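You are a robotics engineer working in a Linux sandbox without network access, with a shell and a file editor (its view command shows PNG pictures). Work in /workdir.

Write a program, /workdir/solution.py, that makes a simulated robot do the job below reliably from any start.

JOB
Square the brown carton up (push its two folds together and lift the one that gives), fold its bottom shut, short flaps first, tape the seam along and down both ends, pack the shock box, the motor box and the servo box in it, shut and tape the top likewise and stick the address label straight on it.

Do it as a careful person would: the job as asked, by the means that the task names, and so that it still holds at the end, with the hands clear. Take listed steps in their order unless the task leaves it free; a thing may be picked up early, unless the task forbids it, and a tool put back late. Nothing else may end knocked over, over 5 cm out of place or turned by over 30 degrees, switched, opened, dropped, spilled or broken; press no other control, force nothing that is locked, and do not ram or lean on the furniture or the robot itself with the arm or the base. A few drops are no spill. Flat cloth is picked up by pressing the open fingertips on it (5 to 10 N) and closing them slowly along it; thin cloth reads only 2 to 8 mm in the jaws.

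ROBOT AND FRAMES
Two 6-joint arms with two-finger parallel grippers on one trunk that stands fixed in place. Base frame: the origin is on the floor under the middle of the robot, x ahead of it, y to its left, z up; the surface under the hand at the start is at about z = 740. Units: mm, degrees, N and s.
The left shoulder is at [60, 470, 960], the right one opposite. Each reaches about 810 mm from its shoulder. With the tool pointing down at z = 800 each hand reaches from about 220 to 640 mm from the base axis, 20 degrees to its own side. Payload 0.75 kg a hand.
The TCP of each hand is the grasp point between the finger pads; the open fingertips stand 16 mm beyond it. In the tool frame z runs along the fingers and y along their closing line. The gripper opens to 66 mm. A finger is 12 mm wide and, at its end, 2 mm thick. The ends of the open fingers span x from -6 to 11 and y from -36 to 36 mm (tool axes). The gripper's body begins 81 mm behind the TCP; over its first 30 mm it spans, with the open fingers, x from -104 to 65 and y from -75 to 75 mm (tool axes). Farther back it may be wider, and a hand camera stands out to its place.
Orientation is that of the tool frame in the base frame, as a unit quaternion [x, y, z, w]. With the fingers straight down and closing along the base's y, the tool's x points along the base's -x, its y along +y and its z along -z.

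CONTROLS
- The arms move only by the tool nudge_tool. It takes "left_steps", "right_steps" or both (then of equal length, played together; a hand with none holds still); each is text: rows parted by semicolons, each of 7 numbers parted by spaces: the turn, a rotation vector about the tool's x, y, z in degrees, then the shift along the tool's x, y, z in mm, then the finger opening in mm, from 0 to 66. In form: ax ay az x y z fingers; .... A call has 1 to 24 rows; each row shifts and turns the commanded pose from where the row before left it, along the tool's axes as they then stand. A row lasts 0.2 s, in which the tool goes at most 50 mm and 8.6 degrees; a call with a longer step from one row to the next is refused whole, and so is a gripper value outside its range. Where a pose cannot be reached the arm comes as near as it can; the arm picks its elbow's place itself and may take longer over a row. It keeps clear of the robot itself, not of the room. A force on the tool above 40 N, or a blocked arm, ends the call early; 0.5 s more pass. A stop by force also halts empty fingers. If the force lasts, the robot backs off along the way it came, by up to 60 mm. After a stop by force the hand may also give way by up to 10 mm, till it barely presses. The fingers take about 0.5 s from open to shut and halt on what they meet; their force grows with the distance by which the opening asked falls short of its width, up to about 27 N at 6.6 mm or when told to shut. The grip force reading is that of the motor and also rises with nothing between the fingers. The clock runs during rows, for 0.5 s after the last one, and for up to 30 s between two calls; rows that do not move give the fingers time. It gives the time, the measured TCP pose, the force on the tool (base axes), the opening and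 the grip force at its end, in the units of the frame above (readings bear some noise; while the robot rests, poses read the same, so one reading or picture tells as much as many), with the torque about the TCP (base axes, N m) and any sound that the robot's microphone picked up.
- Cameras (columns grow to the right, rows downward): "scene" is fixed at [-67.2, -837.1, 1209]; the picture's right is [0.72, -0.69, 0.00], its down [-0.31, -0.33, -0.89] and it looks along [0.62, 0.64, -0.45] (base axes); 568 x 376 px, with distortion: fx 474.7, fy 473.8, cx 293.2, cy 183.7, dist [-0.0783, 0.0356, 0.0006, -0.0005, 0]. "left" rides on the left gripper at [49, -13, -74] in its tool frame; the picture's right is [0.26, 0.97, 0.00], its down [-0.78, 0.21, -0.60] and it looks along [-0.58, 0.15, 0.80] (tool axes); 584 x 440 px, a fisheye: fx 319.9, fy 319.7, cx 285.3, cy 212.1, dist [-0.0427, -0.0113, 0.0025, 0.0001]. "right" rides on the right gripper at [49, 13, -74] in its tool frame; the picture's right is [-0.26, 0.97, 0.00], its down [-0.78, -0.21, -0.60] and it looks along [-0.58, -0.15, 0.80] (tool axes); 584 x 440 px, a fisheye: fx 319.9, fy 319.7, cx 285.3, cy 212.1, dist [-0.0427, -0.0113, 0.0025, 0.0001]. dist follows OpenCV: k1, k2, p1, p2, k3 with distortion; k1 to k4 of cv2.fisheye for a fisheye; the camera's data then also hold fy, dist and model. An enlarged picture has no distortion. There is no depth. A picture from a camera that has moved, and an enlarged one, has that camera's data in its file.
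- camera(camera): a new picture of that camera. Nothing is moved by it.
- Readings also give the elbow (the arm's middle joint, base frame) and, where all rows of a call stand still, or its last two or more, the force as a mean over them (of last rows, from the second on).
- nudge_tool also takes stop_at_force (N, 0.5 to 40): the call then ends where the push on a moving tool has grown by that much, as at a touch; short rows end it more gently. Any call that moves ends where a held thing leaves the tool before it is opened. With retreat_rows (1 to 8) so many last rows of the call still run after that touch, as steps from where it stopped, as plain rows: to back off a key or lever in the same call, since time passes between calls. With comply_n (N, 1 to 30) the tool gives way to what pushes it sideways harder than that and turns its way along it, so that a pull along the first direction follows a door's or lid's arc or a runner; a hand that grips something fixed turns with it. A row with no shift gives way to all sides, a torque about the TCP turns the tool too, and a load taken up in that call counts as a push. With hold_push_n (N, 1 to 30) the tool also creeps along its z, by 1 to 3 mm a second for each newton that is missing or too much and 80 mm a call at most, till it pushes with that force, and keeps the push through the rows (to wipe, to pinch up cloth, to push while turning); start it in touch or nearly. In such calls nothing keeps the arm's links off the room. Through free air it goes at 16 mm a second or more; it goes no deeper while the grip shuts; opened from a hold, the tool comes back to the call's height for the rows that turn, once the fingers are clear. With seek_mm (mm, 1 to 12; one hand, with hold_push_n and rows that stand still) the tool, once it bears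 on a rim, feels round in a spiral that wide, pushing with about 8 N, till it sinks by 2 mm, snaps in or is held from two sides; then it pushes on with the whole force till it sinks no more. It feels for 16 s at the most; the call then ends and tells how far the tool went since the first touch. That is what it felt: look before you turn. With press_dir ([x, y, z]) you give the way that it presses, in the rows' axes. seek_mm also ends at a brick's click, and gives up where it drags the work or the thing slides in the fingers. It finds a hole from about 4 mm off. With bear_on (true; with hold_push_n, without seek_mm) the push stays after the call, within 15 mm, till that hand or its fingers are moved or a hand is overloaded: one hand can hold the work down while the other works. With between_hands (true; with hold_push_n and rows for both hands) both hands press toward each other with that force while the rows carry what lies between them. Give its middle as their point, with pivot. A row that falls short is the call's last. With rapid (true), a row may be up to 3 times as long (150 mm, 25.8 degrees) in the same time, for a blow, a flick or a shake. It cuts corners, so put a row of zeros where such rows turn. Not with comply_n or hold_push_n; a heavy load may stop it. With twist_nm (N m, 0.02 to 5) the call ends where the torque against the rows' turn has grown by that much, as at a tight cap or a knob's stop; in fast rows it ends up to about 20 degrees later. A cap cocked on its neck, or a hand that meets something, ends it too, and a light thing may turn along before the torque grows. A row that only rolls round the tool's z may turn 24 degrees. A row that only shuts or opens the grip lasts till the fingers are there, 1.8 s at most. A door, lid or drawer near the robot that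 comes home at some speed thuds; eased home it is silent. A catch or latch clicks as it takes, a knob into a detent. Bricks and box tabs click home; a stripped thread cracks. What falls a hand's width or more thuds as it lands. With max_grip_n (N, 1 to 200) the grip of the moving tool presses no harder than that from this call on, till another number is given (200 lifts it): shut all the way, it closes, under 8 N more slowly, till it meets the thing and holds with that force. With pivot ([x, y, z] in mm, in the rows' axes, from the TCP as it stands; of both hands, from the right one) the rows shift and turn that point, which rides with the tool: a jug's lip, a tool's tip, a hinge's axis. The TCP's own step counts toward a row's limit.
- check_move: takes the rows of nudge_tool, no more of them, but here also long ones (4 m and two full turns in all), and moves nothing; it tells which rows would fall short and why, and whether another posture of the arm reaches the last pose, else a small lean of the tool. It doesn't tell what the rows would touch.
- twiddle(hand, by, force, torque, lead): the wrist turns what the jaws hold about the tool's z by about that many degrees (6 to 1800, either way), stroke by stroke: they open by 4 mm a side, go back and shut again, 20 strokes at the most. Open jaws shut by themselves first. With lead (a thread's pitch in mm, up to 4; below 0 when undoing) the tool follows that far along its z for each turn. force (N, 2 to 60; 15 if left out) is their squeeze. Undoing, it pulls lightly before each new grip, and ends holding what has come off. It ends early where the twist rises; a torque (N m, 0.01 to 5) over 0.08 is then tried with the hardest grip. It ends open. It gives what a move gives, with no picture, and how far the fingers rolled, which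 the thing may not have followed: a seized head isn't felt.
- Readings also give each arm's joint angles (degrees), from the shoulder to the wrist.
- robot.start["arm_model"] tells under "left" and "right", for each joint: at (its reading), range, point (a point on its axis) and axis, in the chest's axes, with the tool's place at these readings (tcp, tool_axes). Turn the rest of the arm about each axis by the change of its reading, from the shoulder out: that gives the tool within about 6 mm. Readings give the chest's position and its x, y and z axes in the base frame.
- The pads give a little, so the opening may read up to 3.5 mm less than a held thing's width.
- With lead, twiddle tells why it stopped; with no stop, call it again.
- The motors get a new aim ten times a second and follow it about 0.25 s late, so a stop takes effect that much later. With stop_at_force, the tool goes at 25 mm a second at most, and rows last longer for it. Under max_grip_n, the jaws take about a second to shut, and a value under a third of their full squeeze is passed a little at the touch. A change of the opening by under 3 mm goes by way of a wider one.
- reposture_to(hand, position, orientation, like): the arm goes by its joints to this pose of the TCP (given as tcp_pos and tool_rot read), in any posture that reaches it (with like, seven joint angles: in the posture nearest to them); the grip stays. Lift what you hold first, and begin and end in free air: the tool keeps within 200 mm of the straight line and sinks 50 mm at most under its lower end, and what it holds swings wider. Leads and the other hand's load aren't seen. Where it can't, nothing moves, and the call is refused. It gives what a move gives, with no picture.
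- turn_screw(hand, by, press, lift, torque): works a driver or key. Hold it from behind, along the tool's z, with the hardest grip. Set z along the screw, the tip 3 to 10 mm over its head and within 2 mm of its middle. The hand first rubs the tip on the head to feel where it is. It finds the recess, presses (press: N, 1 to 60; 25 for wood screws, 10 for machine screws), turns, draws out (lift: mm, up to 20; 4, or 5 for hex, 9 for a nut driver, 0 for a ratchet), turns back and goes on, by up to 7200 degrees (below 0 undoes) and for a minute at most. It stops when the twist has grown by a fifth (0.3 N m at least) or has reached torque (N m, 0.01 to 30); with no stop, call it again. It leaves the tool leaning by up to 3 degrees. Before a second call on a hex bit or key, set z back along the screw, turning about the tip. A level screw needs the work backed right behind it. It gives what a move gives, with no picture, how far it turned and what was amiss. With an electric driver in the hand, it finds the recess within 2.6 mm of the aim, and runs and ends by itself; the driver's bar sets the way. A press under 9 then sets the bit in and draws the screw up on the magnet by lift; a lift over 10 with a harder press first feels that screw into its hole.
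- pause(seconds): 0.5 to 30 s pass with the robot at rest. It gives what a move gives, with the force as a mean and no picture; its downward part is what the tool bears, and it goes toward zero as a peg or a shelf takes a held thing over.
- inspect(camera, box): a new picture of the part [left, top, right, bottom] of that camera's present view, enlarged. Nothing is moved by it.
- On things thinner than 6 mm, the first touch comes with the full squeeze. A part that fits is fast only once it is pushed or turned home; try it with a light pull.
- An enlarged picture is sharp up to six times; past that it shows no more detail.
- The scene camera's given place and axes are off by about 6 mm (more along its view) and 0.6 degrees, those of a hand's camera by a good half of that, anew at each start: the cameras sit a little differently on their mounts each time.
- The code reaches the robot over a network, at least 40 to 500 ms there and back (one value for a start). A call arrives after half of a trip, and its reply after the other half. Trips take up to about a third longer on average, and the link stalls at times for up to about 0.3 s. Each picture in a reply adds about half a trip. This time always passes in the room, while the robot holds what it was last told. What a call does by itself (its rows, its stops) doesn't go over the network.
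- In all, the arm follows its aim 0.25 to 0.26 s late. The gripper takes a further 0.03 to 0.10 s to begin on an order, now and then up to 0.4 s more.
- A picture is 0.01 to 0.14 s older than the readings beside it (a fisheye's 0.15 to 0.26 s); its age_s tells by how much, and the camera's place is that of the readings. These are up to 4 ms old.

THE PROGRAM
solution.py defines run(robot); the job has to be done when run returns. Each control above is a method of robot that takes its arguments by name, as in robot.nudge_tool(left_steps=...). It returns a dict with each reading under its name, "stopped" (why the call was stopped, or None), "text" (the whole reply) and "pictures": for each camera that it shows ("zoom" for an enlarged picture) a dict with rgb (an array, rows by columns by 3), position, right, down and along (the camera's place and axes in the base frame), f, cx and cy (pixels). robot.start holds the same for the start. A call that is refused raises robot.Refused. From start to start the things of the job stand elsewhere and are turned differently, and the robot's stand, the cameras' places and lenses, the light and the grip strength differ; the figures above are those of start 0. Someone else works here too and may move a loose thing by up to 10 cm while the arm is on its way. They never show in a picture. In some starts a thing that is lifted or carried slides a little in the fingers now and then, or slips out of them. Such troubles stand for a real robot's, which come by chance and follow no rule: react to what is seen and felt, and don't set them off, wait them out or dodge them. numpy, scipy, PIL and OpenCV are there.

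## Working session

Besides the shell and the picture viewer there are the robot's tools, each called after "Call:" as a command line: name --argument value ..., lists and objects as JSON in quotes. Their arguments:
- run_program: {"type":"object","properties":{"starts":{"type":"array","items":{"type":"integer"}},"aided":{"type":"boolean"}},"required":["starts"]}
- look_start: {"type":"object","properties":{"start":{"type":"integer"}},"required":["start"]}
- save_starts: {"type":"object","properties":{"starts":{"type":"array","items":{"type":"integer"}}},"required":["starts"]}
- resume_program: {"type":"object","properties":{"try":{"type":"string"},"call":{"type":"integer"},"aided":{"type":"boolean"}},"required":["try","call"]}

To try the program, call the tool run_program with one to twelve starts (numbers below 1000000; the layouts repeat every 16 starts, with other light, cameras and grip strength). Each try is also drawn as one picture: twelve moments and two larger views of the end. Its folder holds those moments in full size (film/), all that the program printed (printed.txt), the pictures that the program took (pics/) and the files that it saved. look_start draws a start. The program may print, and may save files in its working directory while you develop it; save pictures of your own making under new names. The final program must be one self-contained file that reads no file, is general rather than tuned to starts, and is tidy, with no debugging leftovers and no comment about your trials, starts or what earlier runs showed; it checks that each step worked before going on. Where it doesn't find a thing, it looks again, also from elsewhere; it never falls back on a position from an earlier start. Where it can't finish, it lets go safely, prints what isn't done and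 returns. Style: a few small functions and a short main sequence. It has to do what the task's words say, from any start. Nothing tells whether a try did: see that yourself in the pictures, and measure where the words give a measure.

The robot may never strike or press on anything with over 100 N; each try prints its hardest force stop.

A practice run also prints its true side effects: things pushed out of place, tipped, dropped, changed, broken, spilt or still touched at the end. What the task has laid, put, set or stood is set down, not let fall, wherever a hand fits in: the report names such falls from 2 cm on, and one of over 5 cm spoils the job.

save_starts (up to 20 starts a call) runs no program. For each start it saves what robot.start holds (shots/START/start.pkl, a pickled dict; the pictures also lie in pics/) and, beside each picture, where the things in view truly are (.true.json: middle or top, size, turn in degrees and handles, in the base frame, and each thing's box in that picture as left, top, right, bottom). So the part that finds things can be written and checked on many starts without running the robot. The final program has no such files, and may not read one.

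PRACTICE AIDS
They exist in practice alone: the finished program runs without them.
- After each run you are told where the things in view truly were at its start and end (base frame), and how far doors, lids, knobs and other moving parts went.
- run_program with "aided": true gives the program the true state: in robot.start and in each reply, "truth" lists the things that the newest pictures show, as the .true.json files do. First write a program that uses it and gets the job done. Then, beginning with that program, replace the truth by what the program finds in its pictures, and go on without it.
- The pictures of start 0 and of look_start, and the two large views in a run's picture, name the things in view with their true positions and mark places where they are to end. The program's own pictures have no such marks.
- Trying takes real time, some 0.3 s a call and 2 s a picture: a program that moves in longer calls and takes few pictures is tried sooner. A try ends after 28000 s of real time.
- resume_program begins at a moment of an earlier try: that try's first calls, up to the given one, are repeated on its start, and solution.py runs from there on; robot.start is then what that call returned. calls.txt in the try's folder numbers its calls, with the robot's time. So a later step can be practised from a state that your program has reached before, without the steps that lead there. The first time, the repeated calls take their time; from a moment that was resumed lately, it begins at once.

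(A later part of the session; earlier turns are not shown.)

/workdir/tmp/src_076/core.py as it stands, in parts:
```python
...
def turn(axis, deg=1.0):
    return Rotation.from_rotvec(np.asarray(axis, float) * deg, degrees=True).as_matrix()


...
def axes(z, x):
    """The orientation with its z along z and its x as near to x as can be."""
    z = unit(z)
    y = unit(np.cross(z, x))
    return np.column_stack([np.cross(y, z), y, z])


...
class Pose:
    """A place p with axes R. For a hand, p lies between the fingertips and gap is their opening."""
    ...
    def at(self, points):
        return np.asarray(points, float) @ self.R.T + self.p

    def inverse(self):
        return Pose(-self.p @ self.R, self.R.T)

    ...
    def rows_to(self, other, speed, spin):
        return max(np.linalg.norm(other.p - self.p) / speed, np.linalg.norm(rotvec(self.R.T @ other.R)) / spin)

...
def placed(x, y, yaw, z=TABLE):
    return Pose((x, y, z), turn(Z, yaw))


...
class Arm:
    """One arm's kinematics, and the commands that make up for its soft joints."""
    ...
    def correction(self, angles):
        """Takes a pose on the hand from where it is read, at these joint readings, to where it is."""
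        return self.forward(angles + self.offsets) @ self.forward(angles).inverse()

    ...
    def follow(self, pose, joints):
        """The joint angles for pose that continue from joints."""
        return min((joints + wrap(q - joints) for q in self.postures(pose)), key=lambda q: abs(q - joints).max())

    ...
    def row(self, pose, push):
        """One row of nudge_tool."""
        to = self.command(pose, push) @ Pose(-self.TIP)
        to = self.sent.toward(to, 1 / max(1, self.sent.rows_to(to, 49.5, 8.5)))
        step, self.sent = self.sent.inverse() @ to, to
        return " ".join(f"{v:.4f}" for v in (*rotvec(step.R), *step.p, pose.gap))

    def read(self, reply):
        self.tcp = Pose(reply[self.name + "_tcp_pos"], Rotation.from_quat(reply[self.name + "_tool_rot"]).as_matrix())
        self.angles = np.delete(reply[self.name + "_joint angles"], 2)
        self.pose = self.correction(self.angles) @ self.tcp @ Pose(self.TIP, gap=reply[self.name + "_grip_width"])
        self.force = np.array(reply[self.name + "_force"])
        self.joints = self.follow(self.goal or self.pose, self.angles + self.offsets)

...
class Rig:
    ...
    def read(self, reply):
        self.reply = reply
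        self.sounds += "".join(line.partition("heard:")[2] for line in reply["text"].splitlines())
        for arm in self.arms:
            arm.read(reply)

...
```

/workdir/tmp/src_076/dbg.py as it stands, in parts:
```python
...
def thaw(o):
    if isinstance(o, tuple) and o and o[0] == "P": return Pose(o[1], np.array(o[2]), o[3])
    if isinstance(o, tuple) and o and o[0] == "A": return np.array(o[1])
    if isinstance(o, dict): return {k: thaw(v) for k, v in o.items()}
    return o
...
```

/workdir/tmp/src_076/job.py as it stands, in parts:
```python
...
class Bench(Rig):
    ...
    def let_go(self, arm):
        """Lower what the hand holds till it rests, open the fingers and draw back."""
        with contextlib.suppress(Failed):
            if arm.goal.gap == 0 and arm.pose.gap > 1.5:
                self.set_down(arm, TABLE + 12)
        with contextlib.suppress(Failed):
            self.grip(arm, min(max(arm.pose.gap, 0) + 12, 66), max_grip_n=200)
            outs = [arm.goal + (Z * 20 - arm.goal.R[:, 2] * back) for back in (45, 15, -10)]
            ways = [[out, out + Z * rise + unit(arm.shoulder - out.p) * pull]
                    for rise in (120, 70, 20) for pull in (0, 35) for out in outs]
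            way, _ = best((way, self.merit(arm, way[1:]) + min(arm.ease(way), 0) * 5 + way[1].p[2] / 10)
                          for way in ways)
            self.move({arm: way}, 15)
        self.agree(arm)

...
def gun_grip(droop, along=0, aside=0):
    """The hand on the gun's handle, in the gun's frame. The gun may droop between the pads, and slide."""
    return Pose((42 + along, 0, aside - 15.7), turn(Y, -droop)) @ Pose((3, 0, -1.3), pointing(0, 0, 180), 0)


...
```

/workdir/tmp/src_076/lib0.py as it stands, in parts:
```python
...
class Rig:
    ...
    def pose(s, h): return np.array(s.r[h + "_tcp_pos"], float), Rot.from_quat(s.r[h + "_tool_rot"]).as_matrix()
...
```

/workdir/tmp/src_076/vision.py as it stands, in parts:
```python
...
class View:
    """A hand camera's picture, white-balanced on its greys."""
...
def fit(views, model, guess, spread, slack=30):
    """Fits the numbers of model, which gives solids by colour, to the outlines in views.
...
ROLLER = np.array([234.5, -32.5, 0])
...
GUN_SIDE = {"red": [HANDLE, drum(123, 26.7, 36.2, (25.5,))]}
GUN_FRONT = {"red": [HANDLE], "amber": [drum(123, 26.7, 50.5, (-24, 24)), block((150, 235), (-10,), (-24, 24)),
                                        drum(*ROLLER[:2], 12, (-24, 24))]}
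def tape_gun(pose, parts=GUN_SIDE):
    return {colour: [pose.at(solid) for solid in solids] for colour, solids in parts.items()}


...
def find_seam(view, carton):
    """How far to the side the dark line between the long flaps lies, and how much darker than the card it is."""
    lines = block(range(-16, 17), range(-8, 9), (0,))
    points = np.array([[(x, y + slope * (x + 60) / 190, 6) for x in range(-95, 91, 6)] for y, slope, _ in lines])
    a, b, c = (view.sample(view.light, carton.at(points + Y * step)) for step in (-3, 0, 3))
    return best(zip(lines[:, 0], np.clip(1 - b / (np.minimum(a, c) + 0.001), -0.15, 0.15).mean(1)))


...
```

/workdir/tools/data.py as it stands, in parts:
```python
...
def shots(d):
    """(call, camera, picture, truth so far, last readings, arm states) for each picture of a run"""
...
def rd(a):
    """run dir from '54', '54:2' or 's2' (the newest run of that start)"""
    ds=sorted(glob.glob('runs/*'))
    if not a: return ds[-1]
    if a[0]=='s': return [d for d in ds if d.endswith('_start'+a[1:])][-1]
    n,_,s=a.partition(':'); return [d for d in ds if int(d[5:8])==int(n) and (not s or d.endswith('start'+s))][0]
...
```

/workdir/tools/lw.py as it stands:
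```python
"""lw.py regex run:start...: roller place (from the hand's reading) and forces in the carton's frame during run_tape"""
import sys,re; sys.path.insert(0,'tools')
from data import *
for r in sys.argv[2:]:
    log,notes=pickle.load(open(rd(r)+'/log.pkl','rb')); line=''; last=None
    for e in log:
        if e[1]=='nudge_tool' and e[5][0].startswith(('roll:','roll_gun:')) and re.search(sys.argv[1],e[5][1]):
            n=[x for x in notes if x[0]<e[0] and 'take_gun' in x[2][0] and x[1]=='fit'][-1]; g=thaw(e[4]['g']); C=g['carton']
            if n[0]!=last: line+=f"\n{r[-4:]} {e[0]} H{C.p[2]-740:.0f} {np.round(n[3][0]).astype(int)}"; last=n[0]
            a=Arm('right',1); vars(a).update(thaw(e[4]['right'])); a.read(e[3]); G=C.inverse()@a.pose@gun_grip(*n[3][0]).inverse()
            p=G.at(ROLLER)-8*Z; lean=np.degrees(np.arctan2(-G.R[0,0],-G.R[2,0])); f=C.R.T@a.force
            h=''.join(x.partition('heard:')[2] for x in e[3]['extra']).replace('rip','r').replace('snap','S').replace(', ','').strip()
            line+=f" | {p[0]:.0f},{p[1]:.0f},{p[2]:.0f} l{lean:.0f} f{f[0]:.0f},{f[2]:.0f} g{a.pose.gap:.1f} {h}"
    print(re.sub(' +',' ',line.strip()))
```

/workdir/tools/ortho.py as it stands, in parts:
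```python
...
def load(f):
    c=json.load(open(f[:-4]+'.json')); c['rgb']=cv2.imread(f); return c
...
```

View /workdir/runs/077_start9615/film.png

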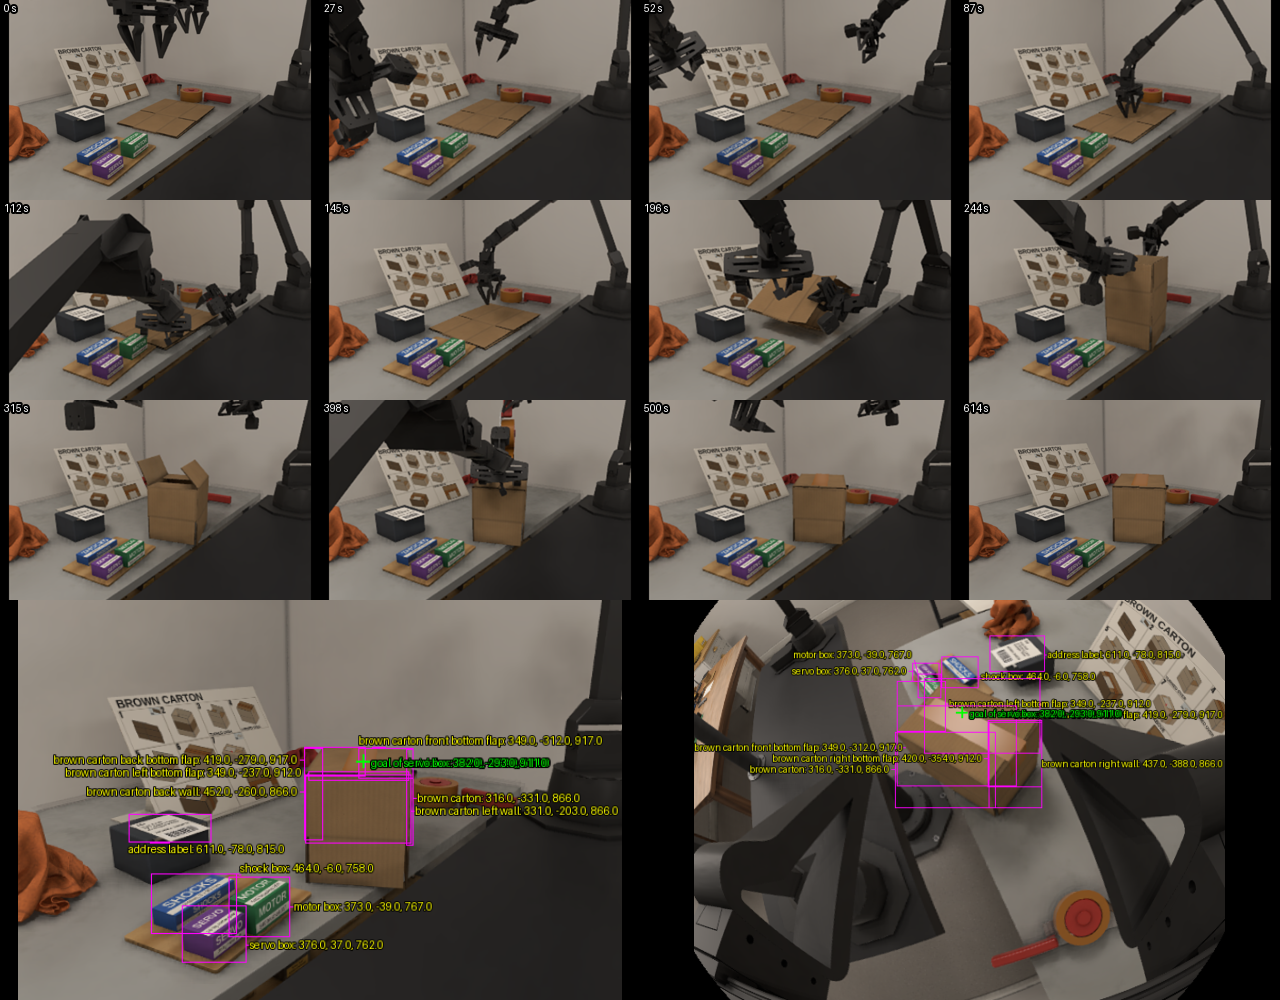

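```bash
cd /workdir && python3 tools/v.py 77:9615 t 150 275 | cut -c1-210 | grep -v " x " ; python3 tools/v.py 77:9615 m 155 215 | cut -c1-170; python3 tools/v.py 77:9615 c 165 242 4 0.66
```

```text
runs/077_start9615 Could not square the carton up at attempt 1: the right hand does not hold the flap
Could not tape the bottom at attempt 1: the tape does not take on the left end
Could not tape the bottom at attempt 2: the carton does not stand as it should
Could not tape the bottom at attempt 3: the carton does not stand as it should
Could not tape the bottom at attempt 4: the carton does not stand as it should
FAILED tape the bottom
153 fit locate:735 hold_seam:1026 [ 375.6 -290.3 116.2 1.6 90. 90. 90. 90. ] q0.78 true [ 372. -287.] 116 @153
156 fit find_gun:584 find:711 [ 411.5 -662.8 0.3] q0.90
167 fit take_gun:1142 tape_seam:1232 [49.5 6. -7.9] q0.59
170 fit take_gun:1142 tape_seam:1232 [48.4 9.5 -8.5] q0.60
187 FAIL require:24 tape_left_en:1195 ('the tape does not take on the left end',)
196 FAIL check_reply:287 go:298 ('stopped in row 8 (right hand): the held thing left the tool; the commanded pose is now the measured one',)
207 fit locate:735 [ 381.6 -297.6 119. 0. 90. 90. 90. 90. ] q0.74 true [ 381. -292.] 120 @207
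215 fit locate:735 hold_seam:1026 [ 382.4 -295. 119.6 0.4 90. 90. 90. 90. ] q0.38 true [ 381. -292.] 120 @215
218 fit locate:735 hold_seam:1026 [ 381.8 -295.8 119.1 -0.4 90. 90. 90. 90. ] q0.39 true [ 381. -292.] 120 @218
218 fit locate:735 hold_seam:1026 [ 381.8 -295.7 119.1 -0.3 90. 90. 90. 90. ] q0.39 true [ 381. -292.] 120 @218
218 fit locate:735 hold_seam:1026 [ 381.8 -295.9 119.2 -0.4 90. 90. 90. 90. ] q0.39 true [ 381. -292.] 120 @218
218 fit locate:735 hold_seam:1026 [ 381.8 -295.8 119.1 -0.4 90. 90. 90. 90. ] q0.39 true [ 381. -292.] 120 @218
218 fit locate:735 hold_seam:1026 [ 381.8 -295.7 119.1 -0.3 90. 90. 90. 90. ] q0.39 true [ 381. -292.] 120 @218
218 fit locate:735 hold_seam:1026 [ 381.8 -295.9 119.2 -0.4 90. 90. 90. 90. ] q0.39 true [ 381. -292.] 120 @218
218 fit locate:735 hold_seam:1026 [ 381.8 -295.8 119.1 -0.3 90. 90. 90. 90. ] q0.39 true [ 381. -292.] 120 @218
218 fit locate:735 hold_seam:1026 [ 381.8 -295.7 119.1 -0.3 90. 90. 90. 90. ] q0.39 true [ 381. -292.] 120 @218
218 fit locate:735 hold_seam:1026 [ 381.8 -295.8 119.1 -0.4 90. 90. 90. 90. ] q0.39 true [ 381. -292.] 120 @218
218 FAIL locate:740 hold_seam:1026 ('the carton does not stand as it should',)
224 FAIL check_reply:293 let_go:770 ('a hand cannot reach its place',)
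230 fit locate:735 [ 381.8 -298.5 119.7 0.4 90. 90. 90. 90. ] q0.66 true [ 382. -292.] 120 @230
238 fit locate:735 hold_seam:1026 [ 382.5 -295.6 119.5 0.4 90. 90. 90. 90. ] q0.37 true [ 381. -292.] 120 @238
241 fit locate:735 hold_seam:1026 [ 381.8 -295.3 119.2 -0.1 90. 90. 90. 90. ] q0.38 true [ 381. -292.] 120 @241
241 fit locate:735 hold_seam:1026 [ 381.8 -295.2 119.2 -0.1 90. 90. 90. 90. ] q0.38 true [ 381. -292.] 120 @241
241 fit locate:735 hold_seam:1026 [ 381.9 -295.4 119.2 -0.2 90. 90. 90. 90. ] q0.38 true [ 381. -292.] 120 @241
241 fit locate:735 hold_seam:1026 [ 381.9 -295.3 119.2 -0.2 90. 90. 90. 90. ] q0.38 true [ 381. -292.] 120 @241
241 fit locate:735 hold_seam:1026 [ 381.8 -295.2 119.2 -0.1 90. 90. 90. 90. ] q0.38 true [ 381. -292.] 120 @241
241 fit locate:735 hold_seam:1026 [ 381.9 -295.4 119.2 -0.2 90. 90. 90. 90. ] q0.38 true [ 381. -292.] 120 @241
241 fit locate:735 hold_seam:1026 [ 381.8 -295.3 119.2 -0.1 90. 90. 90. 90. ] q0.38 true [ 381. -292.] 120 @241
241 fit locate:735 hold_seam:1026 [ 381.8 -295.2 119.2 -0.1 90. 90. 90. 90. ] q0.38 true [ 381. -292.] 120 @241
241 fit locate:735 hold_seam:1026 [ 381.8 -295.4 119.2 -0.2 90. 90. 90. 90. ] q0.38 true [ 381. -292.] 120 @241
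241 FAIL locate:740 hold_seam:1026 ('the carton does not stand as it should',)
247 FAIL check_reply:293 let_go:770 ('a hand cannot reach its place',)
253 fit locate:735 [ 382.3 -299.2 119.7 0.5 90. 90. 90. 90. ] q0.66 true [ 382. -292.] 120 @253
261 fit locate:735 hold_seam:1026 [ 382.8 -295.4 119.4 0.7 90. 90. 90. 90. ] q0.41 true [ 382. -292.] 120 @261
264 fit locate:735 hold_seam:1026 [ 382.1 -295.6 119.1 -0. 90. 90. 90. 90. ] q0.39 true [ 382. -292.] 120 @264
264 fit locate:735 hold_seam:1026 [ 382.1 -295.5 119.1 -0. 90. 90. 90. 90. ] q0.39 true [ 382. -292.] 120 @264
264 fit locate:735 hold_seam:1026 [ 382.1 -295.7 119.1 -0.1 90. 90. 90. 90. ] q0.39 true [ 382. -292.] 120 @264
264 fit locate:735 hold_seam:1026 [ 382.2 -295.6 119.1 -0.1 90. 90. 90. 90. ] q0.39 true [ 382. -292.] 120 @264
264 fit locate:735 hold_seam:1026 [ 382.1 -295.5 119.1 -0. 90. 90. 90. 90. ] q0.39 true [ 382. -292.] 120 @264
264 fit locate:735 hold_seam:1026 [ 382.2 -295.7 119.1 -0.1 90. 90. 90. 90. ] q0.39 true [ 382. -292.] 120 @264
264 fit locate:735 hold_seam:1026 [ 382.1 -295.6 119.1 -0. 90. 90. 90. 90. ] q0.39 true [ 382. -292.] 120 @264
264 fit locate:735 hold_seam:1026 [ 382.1 -295.5 119.1 -0. 90. 90. 90. 90. ] q0.39 true [ 382. -292.] 120 @264
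264 fit locate:735 hold_seam:1026 [ 382.1 -295.7 119.1 -0.1 90. 90. 90. 90. ] q0.39 true [ 382. -292.] 120 @264
264 FAIL locate:740 hold_seam:1026 ('the carton does not stand as it should',)
273 FAIL main:0 ('tape the bottom',)
157 368s go:298 R[ 456 -663 902] e[-0.4 1.4 -3.1] a0 g54.7 f[0 0 2]
158 371s take_gun:1131 R[ 456 -663 752] e[ 2.2 -1.5 1.3] a0 g54.7 f[ 1 -2 2]
159 374s take_gun:1132 R[ 456 -663 752] e[ 0.4 -0.9 -1.2] a0 g21.7 f[-3 2 1]
160 378s take_gun:1134 R[ 501 -662 864] e[-2.2 0.3 -4.9] a1 g22.0 f[-6 3 -2]
161 379s take_gun:1135 R[ 501 -662 864] e[-1.9 0.7 -4.7] a1 g21.5 f[-7 2 -3]
162 382s take_gun:1136 R[ 456 -663 1002] e[-1.2 1.1 -3.4] a1 g21.4 f[ 2 -1 -7]
163 387s go:298 R[ 486 -581 1063] e[ 1.2 -0.3 -2.6] a1 g21.4 f[ 7 -3 -2]
164 393s go:298 R[ 490 -507 1124] e[ 2.5 0.4 -0.4] a0 g21.4 f[ 5 -2 -2]
165 396s go:298 R[ 486 -481 1150] e[ 1.6 -0.4 -1.9] a1 g21.4 f[ 5 -2 -2]
168 398s go:298 R[ 492 -477 1144] e[ 0.7 1.3 -2.2] a0 g21.4 f[-5 1 -8]
171 401s roll_gun:1111 tape_right_e:1155 L[ 342 -245 922] e[2. 1.5 1.6] a1 g61.9 f[ 0 -6 24] R[ 490 -472 1136] e[ 2.5 0.4 -2.3] a1 g21.4 f[ 6 -1 -1]
172 404s roll_gun:1111 tape_right_e:1157 L[ 342 -245 922] e[1.3 1.8 1.4] a1 g61.9 f[ 0 -5 24] R[ 481 -447 1037] e[ 1. 0. -3.] a1 g21.4 f[ 6 -2 -3]
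173 409s roll_gun:1111 tape_right_e:1158 L[ 342 -245 922] e[0.7 1.5 1.4] a2 g61.9 f[-1 0 23] R[ 480 -443 1057] e[-6.2 14.7 -4.4] a4 g23.7 f[ 4 -5 -7]
174 412s roll_gun:1111 tape_right_e:1159 L[ 342 -245 922] e[0.7 1.5 1.4] a2 g61.9 f[-2 0 23] R[ 480 -443 1093] e[-6.1 16.6 -4. ] a4 g23.7 f[ 3 -4 -7]
175 416s roll_gun:1111 tape_lid:1168 L[ 342 -245 922] e[0.8 1.4 1.3] a2 g61.9 f[-2 3 24] R[ 478 -444 1118] e[-4.3 14. -2.4] a4 g21.9 f[ 2 1 -7]
176 417s roll_gun:1111 tape_lid:1169 L[ 342 -245 922] e[1.2 1.7 1.3] a2 g61.9 f[ 0 -2 23] R[ 472 -434 1113] e[-0.8 1.8 -0.9] a1 g21.9 f[ 6 0 -2]
177 422s roll_gun:1111 tape_lid:1170 L[ 342 -245 922] e[2.9 2.3 1.5] a1 g61.9 f[ 0 -2 23] R[ 465 -424 1093] e[-1.7 -0.2 0.1] a1 g21.9 f[ 5 -2 5]
178 426s roll_gun:1111 tape_lid:1172 L[ 342 -245 922] e[2.9 2.4 1.5] a1 g61.9 f[-1 0 23] R[ 431 -350 1095] e[-4.2 0.7 -1. ] a1 g21.9 f[ 4 -2 5]
179 429s tape_lid:1177 L[ 426 -197 942] e[ 3.6 1.2 -4.4] a0 g66.1 f[-7 8 2]
180 430s tape_lid:1178 L[ 426 -197 920] e[1.4 0.1 1.7] a5 g66.1 f[ 6 -8 21]
181 436s roll_gun:1111 tape_lid:1179 L[ 426 -197 920] e[-1.3 0. 1.5] a5 g66.1 f[ 0 0 24] R[ 371 -231 1111] e[-3.6 3.1 3.3] a2 g21.7 f[ 0 -3 5]
182 441s roll_gun:1111 tape_lid:1179 L[ 426 -197 920] e[-2.9 -0.7 1.5] a5 g66.1 f[ 0 -1 25] R[ 314 -115 1087] e[-4.7 3.3 -2. ] a2 g21.9 f[ 0 -6 2]
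183 443s roll_gun:1111 tape_lid:1179 L[ 426 -197 920] e[-3. -0.9 1.6] a5 g66.1 f[ 0 -1 26] R[ 305 -97 1079] e[-6.3 2.5 -3.2] a2 g21.9 f[ 1 -6 1]
184 447s roll_gun:1111 tape_left_en:1186 L[ 426 -197 920] e[-3.3 -0.7 1.6] a5 g66.1 f[-6 6 24] R[ 278 -39 1047] e[-2.9 -1.4 -6.6] a1 g22.1 f[ 0 -8 -6]
185 450s roll_gun:1111 tape_left_en:1188 L[ 426 -197 920] e[-3.4 -0.8 1.7] a5 g66.1 f[-3 6 23] R[ 272 -28 1019] e[-2.6 -1.4 -1.4] a1 g22.1 f[ 0 0 -2]
186 454s roll_gun:1111 tape_left_en:1189 L[ 426 -197 920] e[-13.3 -4. 0.6] a5 g66.1 f[ 1 -3 28] R[281 -40 991] e[ 6.7 -11.5 1.2] a3 g23.5 f[-3 5 -2]
187 457s roll_gun:1111 tape_left_en:1194 L[ 426 -197 920] e[-17. -6.1 0.4] a5 g66.1 f[ 2 -1 28] R[286 -49 977] e[ 5.9 -12.4 0.9] a3 g23.8 f[-4 4 -2]
188 461s roll_gun:1111 withdraw_gun:1206 L[ 426 -197 920] e[-11.6 -4.4 0.9] a5 g66.1 f[ 3 -5 25] R[ 311 -106 1066] e[-1.8 0.4 -4. ] a1 g23.2 f[ 0 6 -3]
189 467s roll_gun:1111 withdraw_gun:1207 L[ 426 -197 920] e[-11.3 -4.1 0.8] a5 g66.1 f[ 2 -3 24] R[ 487 -464 1169] e[-0.3 1. -2.1] a1 g22.0 f[-5 1 -8]
190 468s roll_gun:1111 withdraw_gun:1207 L[ 426 -197 920] e[-11.2 -4. 0.8] a5 g66.1 f[ 2 -3 25] R[ 503 -498 1171] e[-0.3 0.4 -2.6] a1 g22.2 f[-5 3 -8]
191 469s put_gun_back:1217 R[ 503 -498 1171] e[0.3 0.2 0.1] a1 g22.2 f[-5 2 -9]
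192 474s go:298 R[ 500 -569 1098] e[1.2 0.4 0.9] a1 g22.0 f[-4 2 -6]
193 480s go:298 R[ 472 -640 1026] e[ 0.2 -1. -1.1] a1 g22.0 f[-2 0 -2]
194 483s go:298 R[ 456 -663 1002] e[-0.2 0.3 1. ] a0 g0.0 f[-2 0 -1]
196 485s check_reply:286 L[ 426 -197 920] e[-5. -1.4 2.9] a2 g66.1 f[ 4 -6 17]
197 486s let_go:764 L[ 426 -197 920] e[-5.1 -1.3 2.9] a2 g66.1 f[ 3 -6 17]
198 489s let_go:770 L[ 406 -126 1080] e[-3. 3.3 9.8] a1 g66.1 f[ 0 -1 -4]
200 491s let_go:764 R[ 456 -662 1003] e[-0.2 0.1 0.3] a0 g11.9 f[-2 1 -2]
201 494s let_go:770 R[ 426 -647 1130] e[-3.7 1. 8.7] a1 g11.9 f[ 0 -1 -3]
203 500s go:298 L[ 385 -101 1109] e[ 0.3 -0.1 -4.3] a0 g66.1 f[ 6 -5 0] R[ 339 -522 1133] e[-0.2 0.2 -1.3] a1 g65.9 f[ 4 -3 1]
204 504s go:298 L[ 363 -63 1134] e[-0.6 -0.3 -2.3] a0 g66.1 f[ 5 -6 1] R[ 333 -514 1134] e[ 0.1 -0.1 -0.3] a0 g65.9 f[ 3 -2 0]
208 512s go:298 L[ 334 -152 1029] e[ 0.8 0. -3.1] a0 g62.0 f[-1 6 0]
209 513s go:298 L[ 312 -172 1011] e[-1. 0.1 -0.9] a0 g62.0 f[-1 4 1]
210 514s straddle_sea:1018 L[ 347 -235 986] e[ 1.2 2.1 -5.9] a1 g62.0 f[-3 10 0]
211 517s straddle_sea:1019 L[ 353 -247 938] e[ 1.5 3.4 -13.6] a2 g62.0 f[-3 8 3]
212 518s hold_seam:1024 L[ 356 -251 922] e[3.9 4.1 2.1] a1 g62.0 f[-2 6 20]
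213 520s go:298 R[ 359 -491 1163] e[-0.6 -0.8 -0.3] a0 g65.9 f[-4 2 -1]
10 pictures
```

View /workdir/tmp/m.jpg

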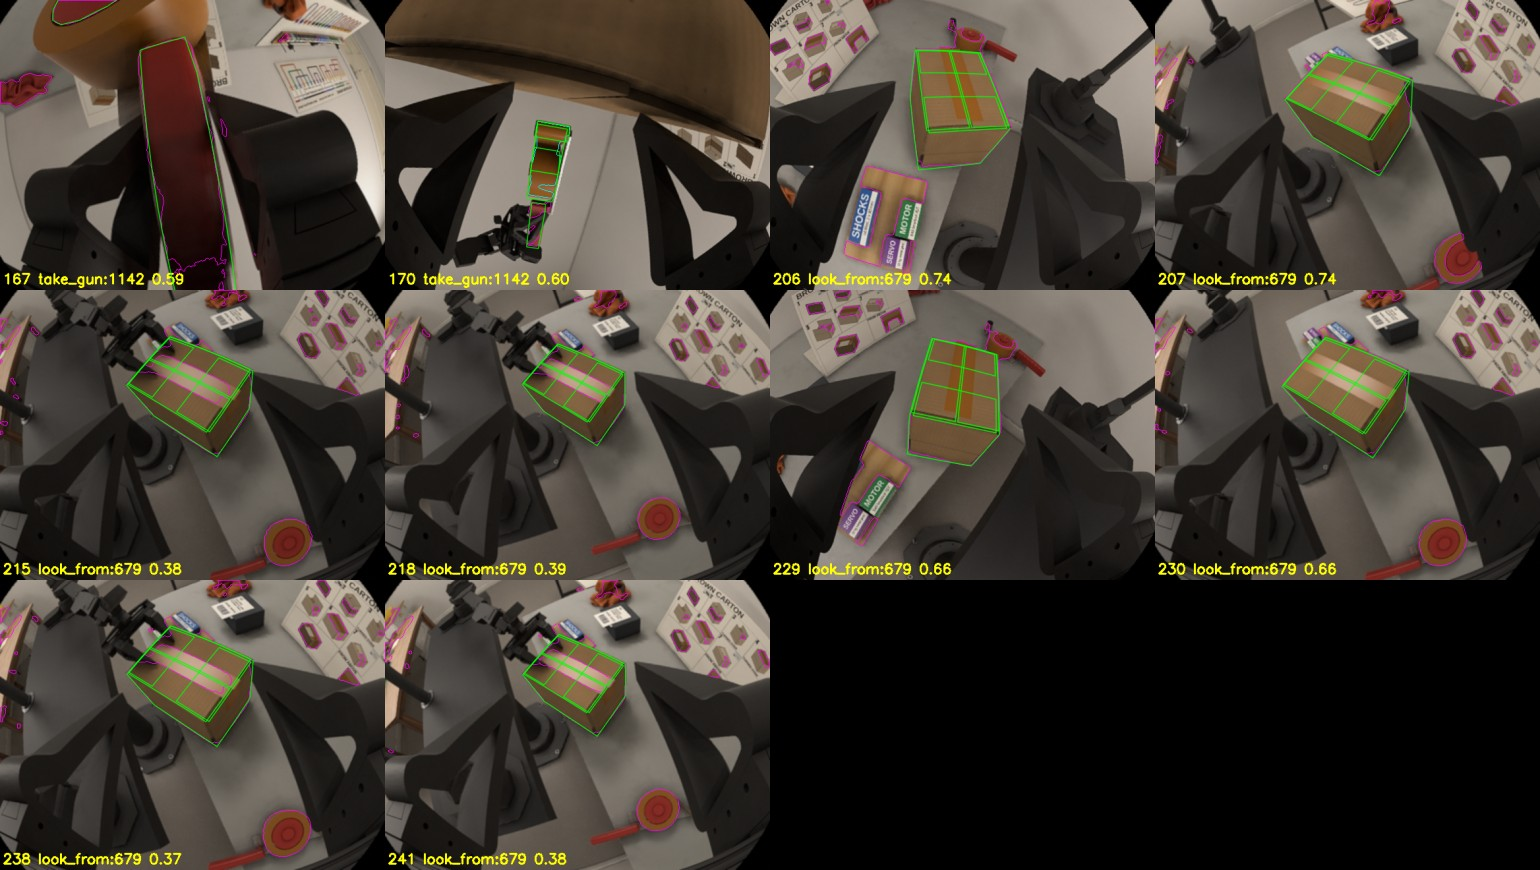

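```bash
cd /workdir && cat > tmp/re.py <<'E'
import sys; sys.path.remove(sys.path[0]); sys.path.insert(0,'tools')
from data import *
import functools
def setup(run):
    S=shots(rd(run)); log,notes=pickle.load(open(rd(run)+'/log.pkl','rb')); return S,log,notes
def mk(S,d,n):
    f=glob.glob(f'{d}/pics/{n:03}_*.png')[0]; c=json.load(open(f[:-3]+'json')); c['rgb']=cv2.imread(f)[...,::-1]; side='left' if 'left' in f else 'right'
    cam=lambda c:Pose(c['position'],axes(c['along'],c['right']))
    s=min((s for s in S if s[1]==side and s[0]>60),key=lambda s:cam(s[2]).rows_to(cam(c),10,2))
    a=Arm(side,1 if side=='right' else -1); vars(a).update(thaw(s[5][side])); a.read(s[4])
    tcp=cam(c)@cam(s[2]).inverse()@a.tcp
    a.angles=a.angles+a.follow(tcp@Pose(a.TIP),a.angles)-a.follow(a.tcp@Pose(a.TIP),a.angles)
    a.pose=a.correction(a.angles)@tcp@Pose(a.TIP); return View(c,a)
def attempt(S,d,H,guess,nc,nr,nl):
    v=mk(S,d,nc); n,q=fit([v],functools.partial(standing_carton,height=H),[*guess,0,90,90,90,90],(30,30,15,1,15,15,15,15),60); C=placed(*n[:3],740+H)
    r=mk(S,d,nr); g,gq=fit([r],lambda m:tape_gun(r.arm.pose@gun_grip(*m).inverse(),GUN_SIDE),(40,0,0),(15,8,5),100)
    l=mk(S,d,nl)
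    n2,q2=fit([l],lambda m:tape_gun(C@Pose(m[:3],turn(Y,-10)@axes(Y,-Z))@Pose(-ROLLER),GUN_FRONT),(-155,0,55),(10,15,10),100)
    print(d[-14:],nc,'carton',n[:4],round(q,2),'gun',g,'roller seen',n2,'seam',np.round(find_seam(l,C),3).tolist(),'left hand',C.inverse().at(l.arm.pose.p))
S,log,notes=setup('77:9612')
for t in ((418,432,436),(461,475,479),(509,524,527),(552,566,569)): attempt(S,'runs/076_start9612',101,(372,-262,115),*t)
attempt(S,'runs/076_start9612',171,(372,-262,115),156,172,176)
for c,k,w,o in notes:
    if k=='fit' and ('take_gun' in w[0] or 'hold_seam' in ''.join(w)): print(c,w[0],o[0],[thaw(e[4]['g'])['seam_aside'] for e in log if e[0]==c+2],[ (t['top'],t['yaw']) for e in log if e[0]==c for t in e[3].get('truth',[]) if t['name'].endswith('inside')])
S,log,notes=setup('77:9615')
for t in ((188,203,207),(233,249,252)): attempt(S,'runs/076_start9615',171,(375,-290,116),*t)
E
mv tmp/re.py tmp/redo.py; python3 tmp/redo.py; python3 tools/lw.py 'tape_' 77:9607 | cut -c1-900
```

```text
/076_start9612 418 carton [ 378.8 -251.4  113.9   -2.3] 0.71 gun [50.9  8.9 -5.2] roller seen [-172.8   -1.4   57.3] seam [1.0, 0.141] left hand [45.3  2.9  9.7]
/076_start9612 461 carton [ 378.1 -250.4  113.9   -1.5] 0.65 gun [50.2  7.3 -5.6] roller seen [-172.9    5.2   58.5] seam [1.0, 0.14] left hand [46.8  2.6  9.7]
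/076_start9612 509 carton [ 378.1 -250.3  113.8   -1.7] 0.65 gun [51.3  7.6 -4. ] roller seen [-173.4    5.1   59.3] seam [2.0, 0.139] left hand [47.   2.3  9.5]
/076_start9612 552 carton [ 378.2 -250.9  113.9   -2.3] 0.66 gun [53.2  4.3 -0.4] roller seen [-172.8    3.9   58.6] seam [1.0, 0.139] left hand [47.9  1.7  9.5]
/076_start9612 156 carton [ 377.  -270.9  116.6    1.8] 0.84 gun [49.7  7.4 -5.7] roller seen [-172.7    1.2   61.2] seam [-1.0, 0.15] left hand [59.   0.4 14.2]
123 locate:735 [ 378.8 -274.6  115.6    2.2   90.    90.    90.    90. ] [0] [([370.0, -286.0, 911.0], -66.0)]
137 take_gun:1142 [50.7  2.6 -2.9] [0] [([370.0, -286.0, 911.0], -66.0)]
140 take_gun:1142 [48.9 -0.8 -0.9] [-3.0] [([370.0, -286.0, 911.0], -66.0)]
364 locate:735 [ 376.7 -249.9  115.    -1.5   90.    90.    90.    90. ] [-3.0] [([370.0, -262.0, 748.0], -66.0)]
378 take_gun:1142 [51.4 10.9 -3.9] [-3.0] [([370.0, -262.0, 748.0], -66.0)]
381 take_gun:1142 [48.6 13.6 -1.2] [1.0] [([370.0, -262.0, 748.0], -66.0)]
/076_start9615 188 carton [ 370.6 -287.5  116.     1.1] 0.78 gun [ 47.8   5.4 -10.2] roller seen [-174.8    0.6   62.1] seam [-7.0, 0.119] left hand [52.4  5.6 12.8]
/076_start9615 233 carton [ 368.9 -285.1  117.2    0.8] 0.85 gun [50.   5.6 -7. ] roller seen [-171.9   -6.5   63.5] seam [-3.0, 0.146] left hand [51.3  7.  12.4]
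9607 157 H171 [49 13 -4] | -147,1,43 l-11 f-3,-1 g21.8 | -126,-2,-56 l-10 f-5,-4 g21.8 | -100,3,-36 l-13 f-7,-9 g24.1 r | -99,1,-1 l-13 f-7,-8 g24.1 rr | -95,-1,28 l-14 f0,-6 g21.5 | -92,1,26 l-15 f-3,-2 g21.5 | -75,1,14 l-17 f-3,7 g22.1 rr | 6,1,14 l-16 f-3,7 g22.1 rr | 66,-3,17 l8 f-3,8 g21.8 rr | 96,3,7 l40 f-6,1 g22.7 r | 105,3,6 l45 f-6,2 g22.7 r | 132,4,1 l59 f-8,-4 g21.9 | 131,3,-7 l66 f1,-2 g21.9 | 108,-0,-30 l66 f8,-2 g23.6 rr | 107,1,-44 l66 f9,-2 g23.7 | 99,1,-40 l46 f11,-4 g24.3 S
9607 414 H101 [46 13 -9] | -146,-4,36 l-11 f-2,-2 g21.5 | -121,-4,-64 l-11 f-3,-5 g21.5 | -95,-2,-44 l-13 f-6,-9 g23.4 rrSr | -94,-2,-9 l-13 f-7,-10 g23.6 | -209,-2,19 l-11 f3,-6 g22.5 S | -118,-3,-64 l-11 f-3,-5 g22.4 | -87,1,-44 l-14 f-7,-8 g25.0 r | -85,1,-8 l-14 f-7,-9 g25.2 | -209,-2,19 l-11 f4,-6 g21.6 S | -119,-11,-66 l-11 f-3,-6 g21.6 | -86,-7,-45 l-14 f-7,-9 g24.9 r | -85,-7,-9 l-14 f-6,-9 g25.0 | -210,-3,19 l-11 f4,-5 g20.8 S
9607 460 H101 [50 11 -2] | -148,-0,40 l-11 f-4,-4 g21.6 | -122,-2,-60 l-11 f-4,-4 g21.6 | -99,2,-40 l-13 f-7,-9 g23.4 rrSr | -99,2,-5 l-13 f-6,-9 g23.4 rr | -95,1,23 l-14 f-1,-8 g21.7 | -93,0,24 l-15 f-1,-3 g21.7 | -77,2,8 l-17 f-4,6 g21.9 rrr | 5,1,8 l-16 f-2,4 g21.9 rr | 66,-3,11 l8 f-3,7 g21.8 rrr | 98,3,4 l40 f-5,3 g22.8 r | 106,3,3 l44 f-6,2 g22.9 r | 129,3,-1 l59 f-8,-4 g21.6 | 129,2,-8 l66 f1,-2 g21.6 | 110,3,-32 l66 f8,-1 g23.8 rr | 110,2,-46 l66 f9,0 g23.8 Sr | 103,2,-46 l46 f13,-7 g24.2 S
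```

```bash
cd /workdir && cat > tmp/gs.py <<'E'
import sys; sys.path.insert(0,'tools')
from data import *
rows=[]
for d in sorted(glob.glob('runs/07[13447]_*')):
    try: log,notes=pickle.load(open(d+'/log.pkl','rb'))
    except Exception as ex: continue
    F=[x for x in notes if x[1]=='fit' and x[2][0].startswith('take_gun')]
    P=[(a,b) for a,b in zip(F,F[1:]) if 0<b[0]-a[0]<7]
    for a,b in P:
        nxt=min([x[0] for x in F if x[0]>b[0]]+[b[0]+45]); nxt=min(nxt,b[0]+45)
        fails=[x[3][0][-28:] for x in notes if x[1]=='FAIL' and b[0]<=x[0]<nxt and 'reach' not in x[3][0]]
        E=[e for e in log if b[0]<e[0]<nxt and e[1]=='nudge_tool']
        nr=sum('tape_right' in e[5][1] for e in E if len(e[5])>1)
        g=[e for e in log if e[0]<a[0] and e[2].get('max_grip_n')==12][-1]; arm=Arm('right',1); vars(arm).update(thaw(g[4]['right'])); arm.read(g[3])
        G=thaw(g[4]['g']); T=[t for e in log if e[0]<g[0] for t in e[3].get('truth',[]) if 'gun' in t['name']][-1]
        rows.append((b[3][0][2],f"{d[5:8]}:{d[-4:]} {b[0]} H{G['carton'].p[2]-740:.0f} R{np.round(a[3][0])} L{np.round(b[3][0])} z{arm.pose.p[2]:.1f} at{np.round(arm.pose.p[:2])} n{nr} {fails}".replace('.]',']').replace('. ',' ')))
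for r in sorted(rows): print(re.sub(' +',' ',r[1]) if (re:=__import__('re')) else '')
E
python3 tmp/gs.py | cut -c1-170
```

```text
074:6415 143 H171 R[ 48 5 -10] L[ 47 7 -10] z749.2 at[ 456 -662] n4 []
077:9607 413 H101 R[ 46 7 -10] L[46 13 -9] z745.2 at[ 407 -575] n13 ['es not take on the right end']
074:6415 373 H101 R[43 8 -8] L[42 14 -9] z749.9 at[ 467 -660] n4 []
073:4812 141 H171 R[ 47 5 -10] L[46 1 -9] z749.0 at[ 416 -618] n4 ['pe does not take on the seam']
071:3208 431 H101 R[50 5 -7] L[49 9 -9] z750.2 at[ 401 -542] n4 []
077:9615 170 H171 R[49 6 -8] L[48 9 -9] z750.8 at[ 457 -663] n4 ['oes not take on the left end', 'pose is now the measured one']
071:3212 211 H171 R[47 4 -7] L[47 10 -7] z750.7 at[ 421 -617] n4 ['the tape has a gap']
071:3208 141 H171 R[51 6 -5] L[50 11 -7] z751.3 at[ 397 -540] n4 []
071:3212 702 H101 R[47 3 -5] L[47 9 -7] z750.7 at[ 425 -618] n13 ['es not take on the right end', 'tape the top']
074:6411 143 H171 R[51 5 -6] L[49 5 -6] z750.8 at[ 393 -577] n4 []
071:3201 520 H101 R[51 3 -5] L[50 10 -6] z750.7 at[ 363 -648] n13 ['es not take on the right end']
071:3201 472 H101 R[50 4 -6] L[49 9 -6] z750.9 at[ 358 -649] n13 ['es not take on the right end']
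071:3212 568 H101 R[49 6 -5] L[48 10 -6] z750.9 at[ 431 -620] n8 ['oes not take on the left end']
074:6405 144 H171 R[51 6 -6] L[49 13 -6] z751.5 at[ 445 -581] n4 []
071:3213 142 H171 R[50 4 -5] L[48 11 -6] z749.4 at[ 415 -598] n4 []
073:4803 150 H171 R[49 6 -7] L[48 12 -6] z749.4 at[ 441 -625] n13 ['es not take on the right end']
071:3201 426 H101 R[50 4 -4] L[49 9 -6] z751.2 at[ 360 -646] n8 ['pe does not take on the seam']
071:3201 568 H101 R[51 5 -5] L[49 11 -6] z750.6 at[ 359 -645] n4 []
071:3215 388 H101 R[49 2 -5] L[48 8 -6] z751.0 at[ 462 -659] n13 ['es not take on the right end']
073:4808 140 H171 R[51 8 -7] L[49 12 -6] z749.6 at[ 398 -541] n4 []
071:3212 522 H101 R[48 3 -4] L[48 9 -6] z751.6 at[ 419 -619] n13 ['es not take on the right end']
071:3212 142 H171 R[49 4 -5] L[48 9 -6] z751.2 at[ 417 -618] n4 ['the tape has a gap']
074:6403 149 H171 R[38 6 -7] L[37 10 -5] z748.8 at[ 441 -625] n4 []
071:3215 434 H101 R[49 3 -4] L[48 11 -5] z751.1 at[ 469 -661] n13 ['es not take on the right end']
077:8006 395 H101 R[50 9 -6] L[48 12 -5] z748.9 at[ 399 -485] n4 []
074:6404 141 H171 R[37 2 -3] L[37 10 -5] z749.9 at[ 339 -584] n4 []
071:3212 634 H101 R[49 5 -5] L[48 10 -5] z751.8 at[ 427 -618] n8 ['oes not take on the left end']
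071:3201 141 H171 R[44 4 -3] L[42 11 -5] z752.2 at[ 355 -646] n4 []
071:3209 181 H171 R[50 3 -3] L[50 11 -5] z750.4 at[ 399 -478] n4 []
071:3212 279 H171 R[49 4 -4] L[48 9 -5] z751.3 at[ 421 -618] n4 []
071:3213 381 H101 R[49 1 -5] L[49 7 -5] z749.8 at[ 412 -600] n4 []
071:3215 144 H171 R[50 1 -3] L[49 9 -5] z749.7 at[ 456 -660] n4 []
073:4812 182 H171 R[39 6 -5] L[36 9 -5] z751.0 at[ 423 -616] n4 ['oes not take on the left end']
073:4804 176 H171 R[36 2 -2] L[35 10 -4] z750.9 at[ 347 -593] n4 ['the tape is not cut']
077:8006 141 H171 R[50 6 -6] L[48 10 -4] z749.2 at[ 391 -480] n4 []
071:3205 144 H171 R[50 2 -5] L[50 11 -4] z750.8 at[ 442 -583] n4 []
073:4803 244 H171 R[51 6 -6] L[49 12 -4] z750.5 at[ 450 -631] n4 []
071:3205 437 H101 R[50 3 -4] L[50 12 -4] z751.3 at[ 458 -583] n4 []
073:4804 244 H171 R[40 2 -3] L[39 9 -4] z751.3 at[ 348 -589] n4 []
077:9607 156 H171 R[50 7 -4] L[49 13 -4] z750.2 at[ 397 -580] n4 []
073:4805 144 H171 R[45 6 -4] L[43 11 -3] z752.1 at[ 444 -581] n4 []
074:6405 385 H101 R[50 3 -2] L[49 11 -3] z752.6 at[ 446 -581] n4 []
074:6411 373 H101 R[52 5 -3] L[51 10 -3] z752.4 at[ 399 -576] n4 []
073:4803 197 H171 R[51 6 -5] L[50 12 -3] z751.4 at[ 452 -628] n13 ['es not take on the right end']
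074:6404 393 H101 R[36 3 -1] L[36 11 -3] z752.0 at[ 347 -588] n4 []
073:4803 476 H101 R[51 6 -4] L[50 12 -3] z752.3 at[ 447 -623] n4 []
071:3205 391 H101 R[52 2 -3] L[51 10 -2] z751.6 at[ 448 -585] n13 ['es not take on the right end']
071:3200 143 H171 R[50 4 -2] L[50 12 -2] z749.9 at[ 362 -659] n13 ['es not take on the right end']
074:6401 141 H171 R[51 4 -0] L[51 11 -2] z753.1 at[ 355 -647] n4 []
074:6412 142 H171 R[51 8 -3] L[49 11 -2] z751.3 at[ 420 -616] n4 []
074:6409 394 H101 R[39 5 -1] L[37 11 -2] z752.9 at[ 401 -476] n4 []
073:4802 142 H171 R[52 8 -5] L[50 15 -2] z750.8 at[ 413 -565] n4 ['the tape is not cut']
074:6409 141 H171 R[37 2 -2] L[36 8 -2] z751.3 at[ 393 -458] n4 []
077:9607 459 H101 R[51 5 -3] L[50 11 -2] z750.6 at[ 413 -581] n4 []
073:4806 464 H101 R[37 5 -2] L[35 10 -2] z751.0 at[ 400 -481] n4 []
073:4814 208 H171 R[50 6 -3] L[49 14 -2] z750.2 at[ 453 -593] n13 ['es not take on the right end']
073:4806 141 H171 R[37 6 -3] L[35 10 -1] z750.8 at[ 392 -478] n4 []
073:4807 486 H101 R[43 6 -4] L[41 12 -1] z750.5 at[ 407 -581] n4 []
077:9612 381 H101 R[51 11 -4] L[49 14 -1] z752.9 at[ 437 -623] n4 []
071:3214 236 H171 R[49 9 -6] L[46 14 -1] z749.9 at[ 449 -622] n13 ['es not take on the right end', 'tape the bottom']
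074:6401 458 H101 R[52 4 1] L[51 11 -1] z753.9 at[ 364 -647] n4 []
073:4808 401 H101 R[53 7 -2] L[52 11 -1] z751.7 at[ 407 -537] n4 []
077:9612 140 H171 R[51 3 -3] L[49 -1 -1] z751.6 at[ 420 -618] n4 []
071:3209 141 H171 R[46 1 0] L[44 8 -1] z751.5 at[ 393 -459] n4 ['pe does not take on the seam']
071:3215 480 H101 R[52 -0 1] L[52 7 -0] z751.1 at[ 469 -663] n8 []
074:6412 383 H101 R[52 7 -1] L[50 7 -0] z753.0 at[ 427 -614] n4 []
071:3200 281 H171 R[51 3 -0] L[51 12 -0] z750.9 at[ 378 -656] n13 ['es not take on the right end', 'tape the bottom']
073:4802 346 H171 R[52 5 -3] L[50 12 -0] z751.3 at[ 413 -565] n4 []
071:3200 189 H171 R[52 4 0] L[51 12 -0] z751.4 at[ 379 -662] n13 ['es not take on the right end']
074:6400 142 H171 R[52 7 -2] L[50 15 -0] z750.6 at[ 366 -660] n4 []
071:3214 181 H171 R[46 8 -4] L[44 13 0] z751.7 at[ 448 -603] n4 ['pe does not take on the seam', 'pose is now the measured one']
073:4802 650 H101 R[53 4 -2] L[51 10 0] z751.7 at[ 417 -566] n4 []
071:3214 141 H171 R[40 9 -5] L[36 13 1] z752.2 at[ 442 -602] n4 ['pe does not take on the seam']
073:4814 300 H171 R[38 7 -1] L[36 15 1] z751.8 at[ 453 -598] n13 ['es not take on the right end', 'tape the bottom']
071:3200 235 H171 R[53 5 1] L[52 13 1] z752.3 at[ 378 -661] n13 ['es not take on the right end']
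071:3207 188 H171 R[38 6 -3] L[35 11 1] z752.3 at[ 376 -621] n4 []
073:4814 254 H171 R[38 6 -1] L[35 14 2] z751.9 at[ 451 -597] n13 ['es not take on the right end']
073:4802 278 H171 R[54 8 -1] L[51 14 2] z752.6 at[ 419 -564] n4 ['the tape is not cut']
071:3207 447 H101 R[38 7 -0] L[37 13 2] z753.6 at[ 384 -625] n4 []
073:4802 210 H171 R[54 6 -1] L[52 12 2] z752.8 at[ 418 -561] n4 ['the tape is not cut']
074:6400 422 H101 R[47 5 1] L[46 11 2] z751.8 at[ 369 -659] n4 []
073:4807 164 H171 R[41 10 -2] L[38 14 3] z754.1 at[ 401 -578] n4 []
073:4814 143 H171 R[39 7 1] L[37 14 3] z754.2 at[ 442 -598] n4 ['pose is now the measured one']
```

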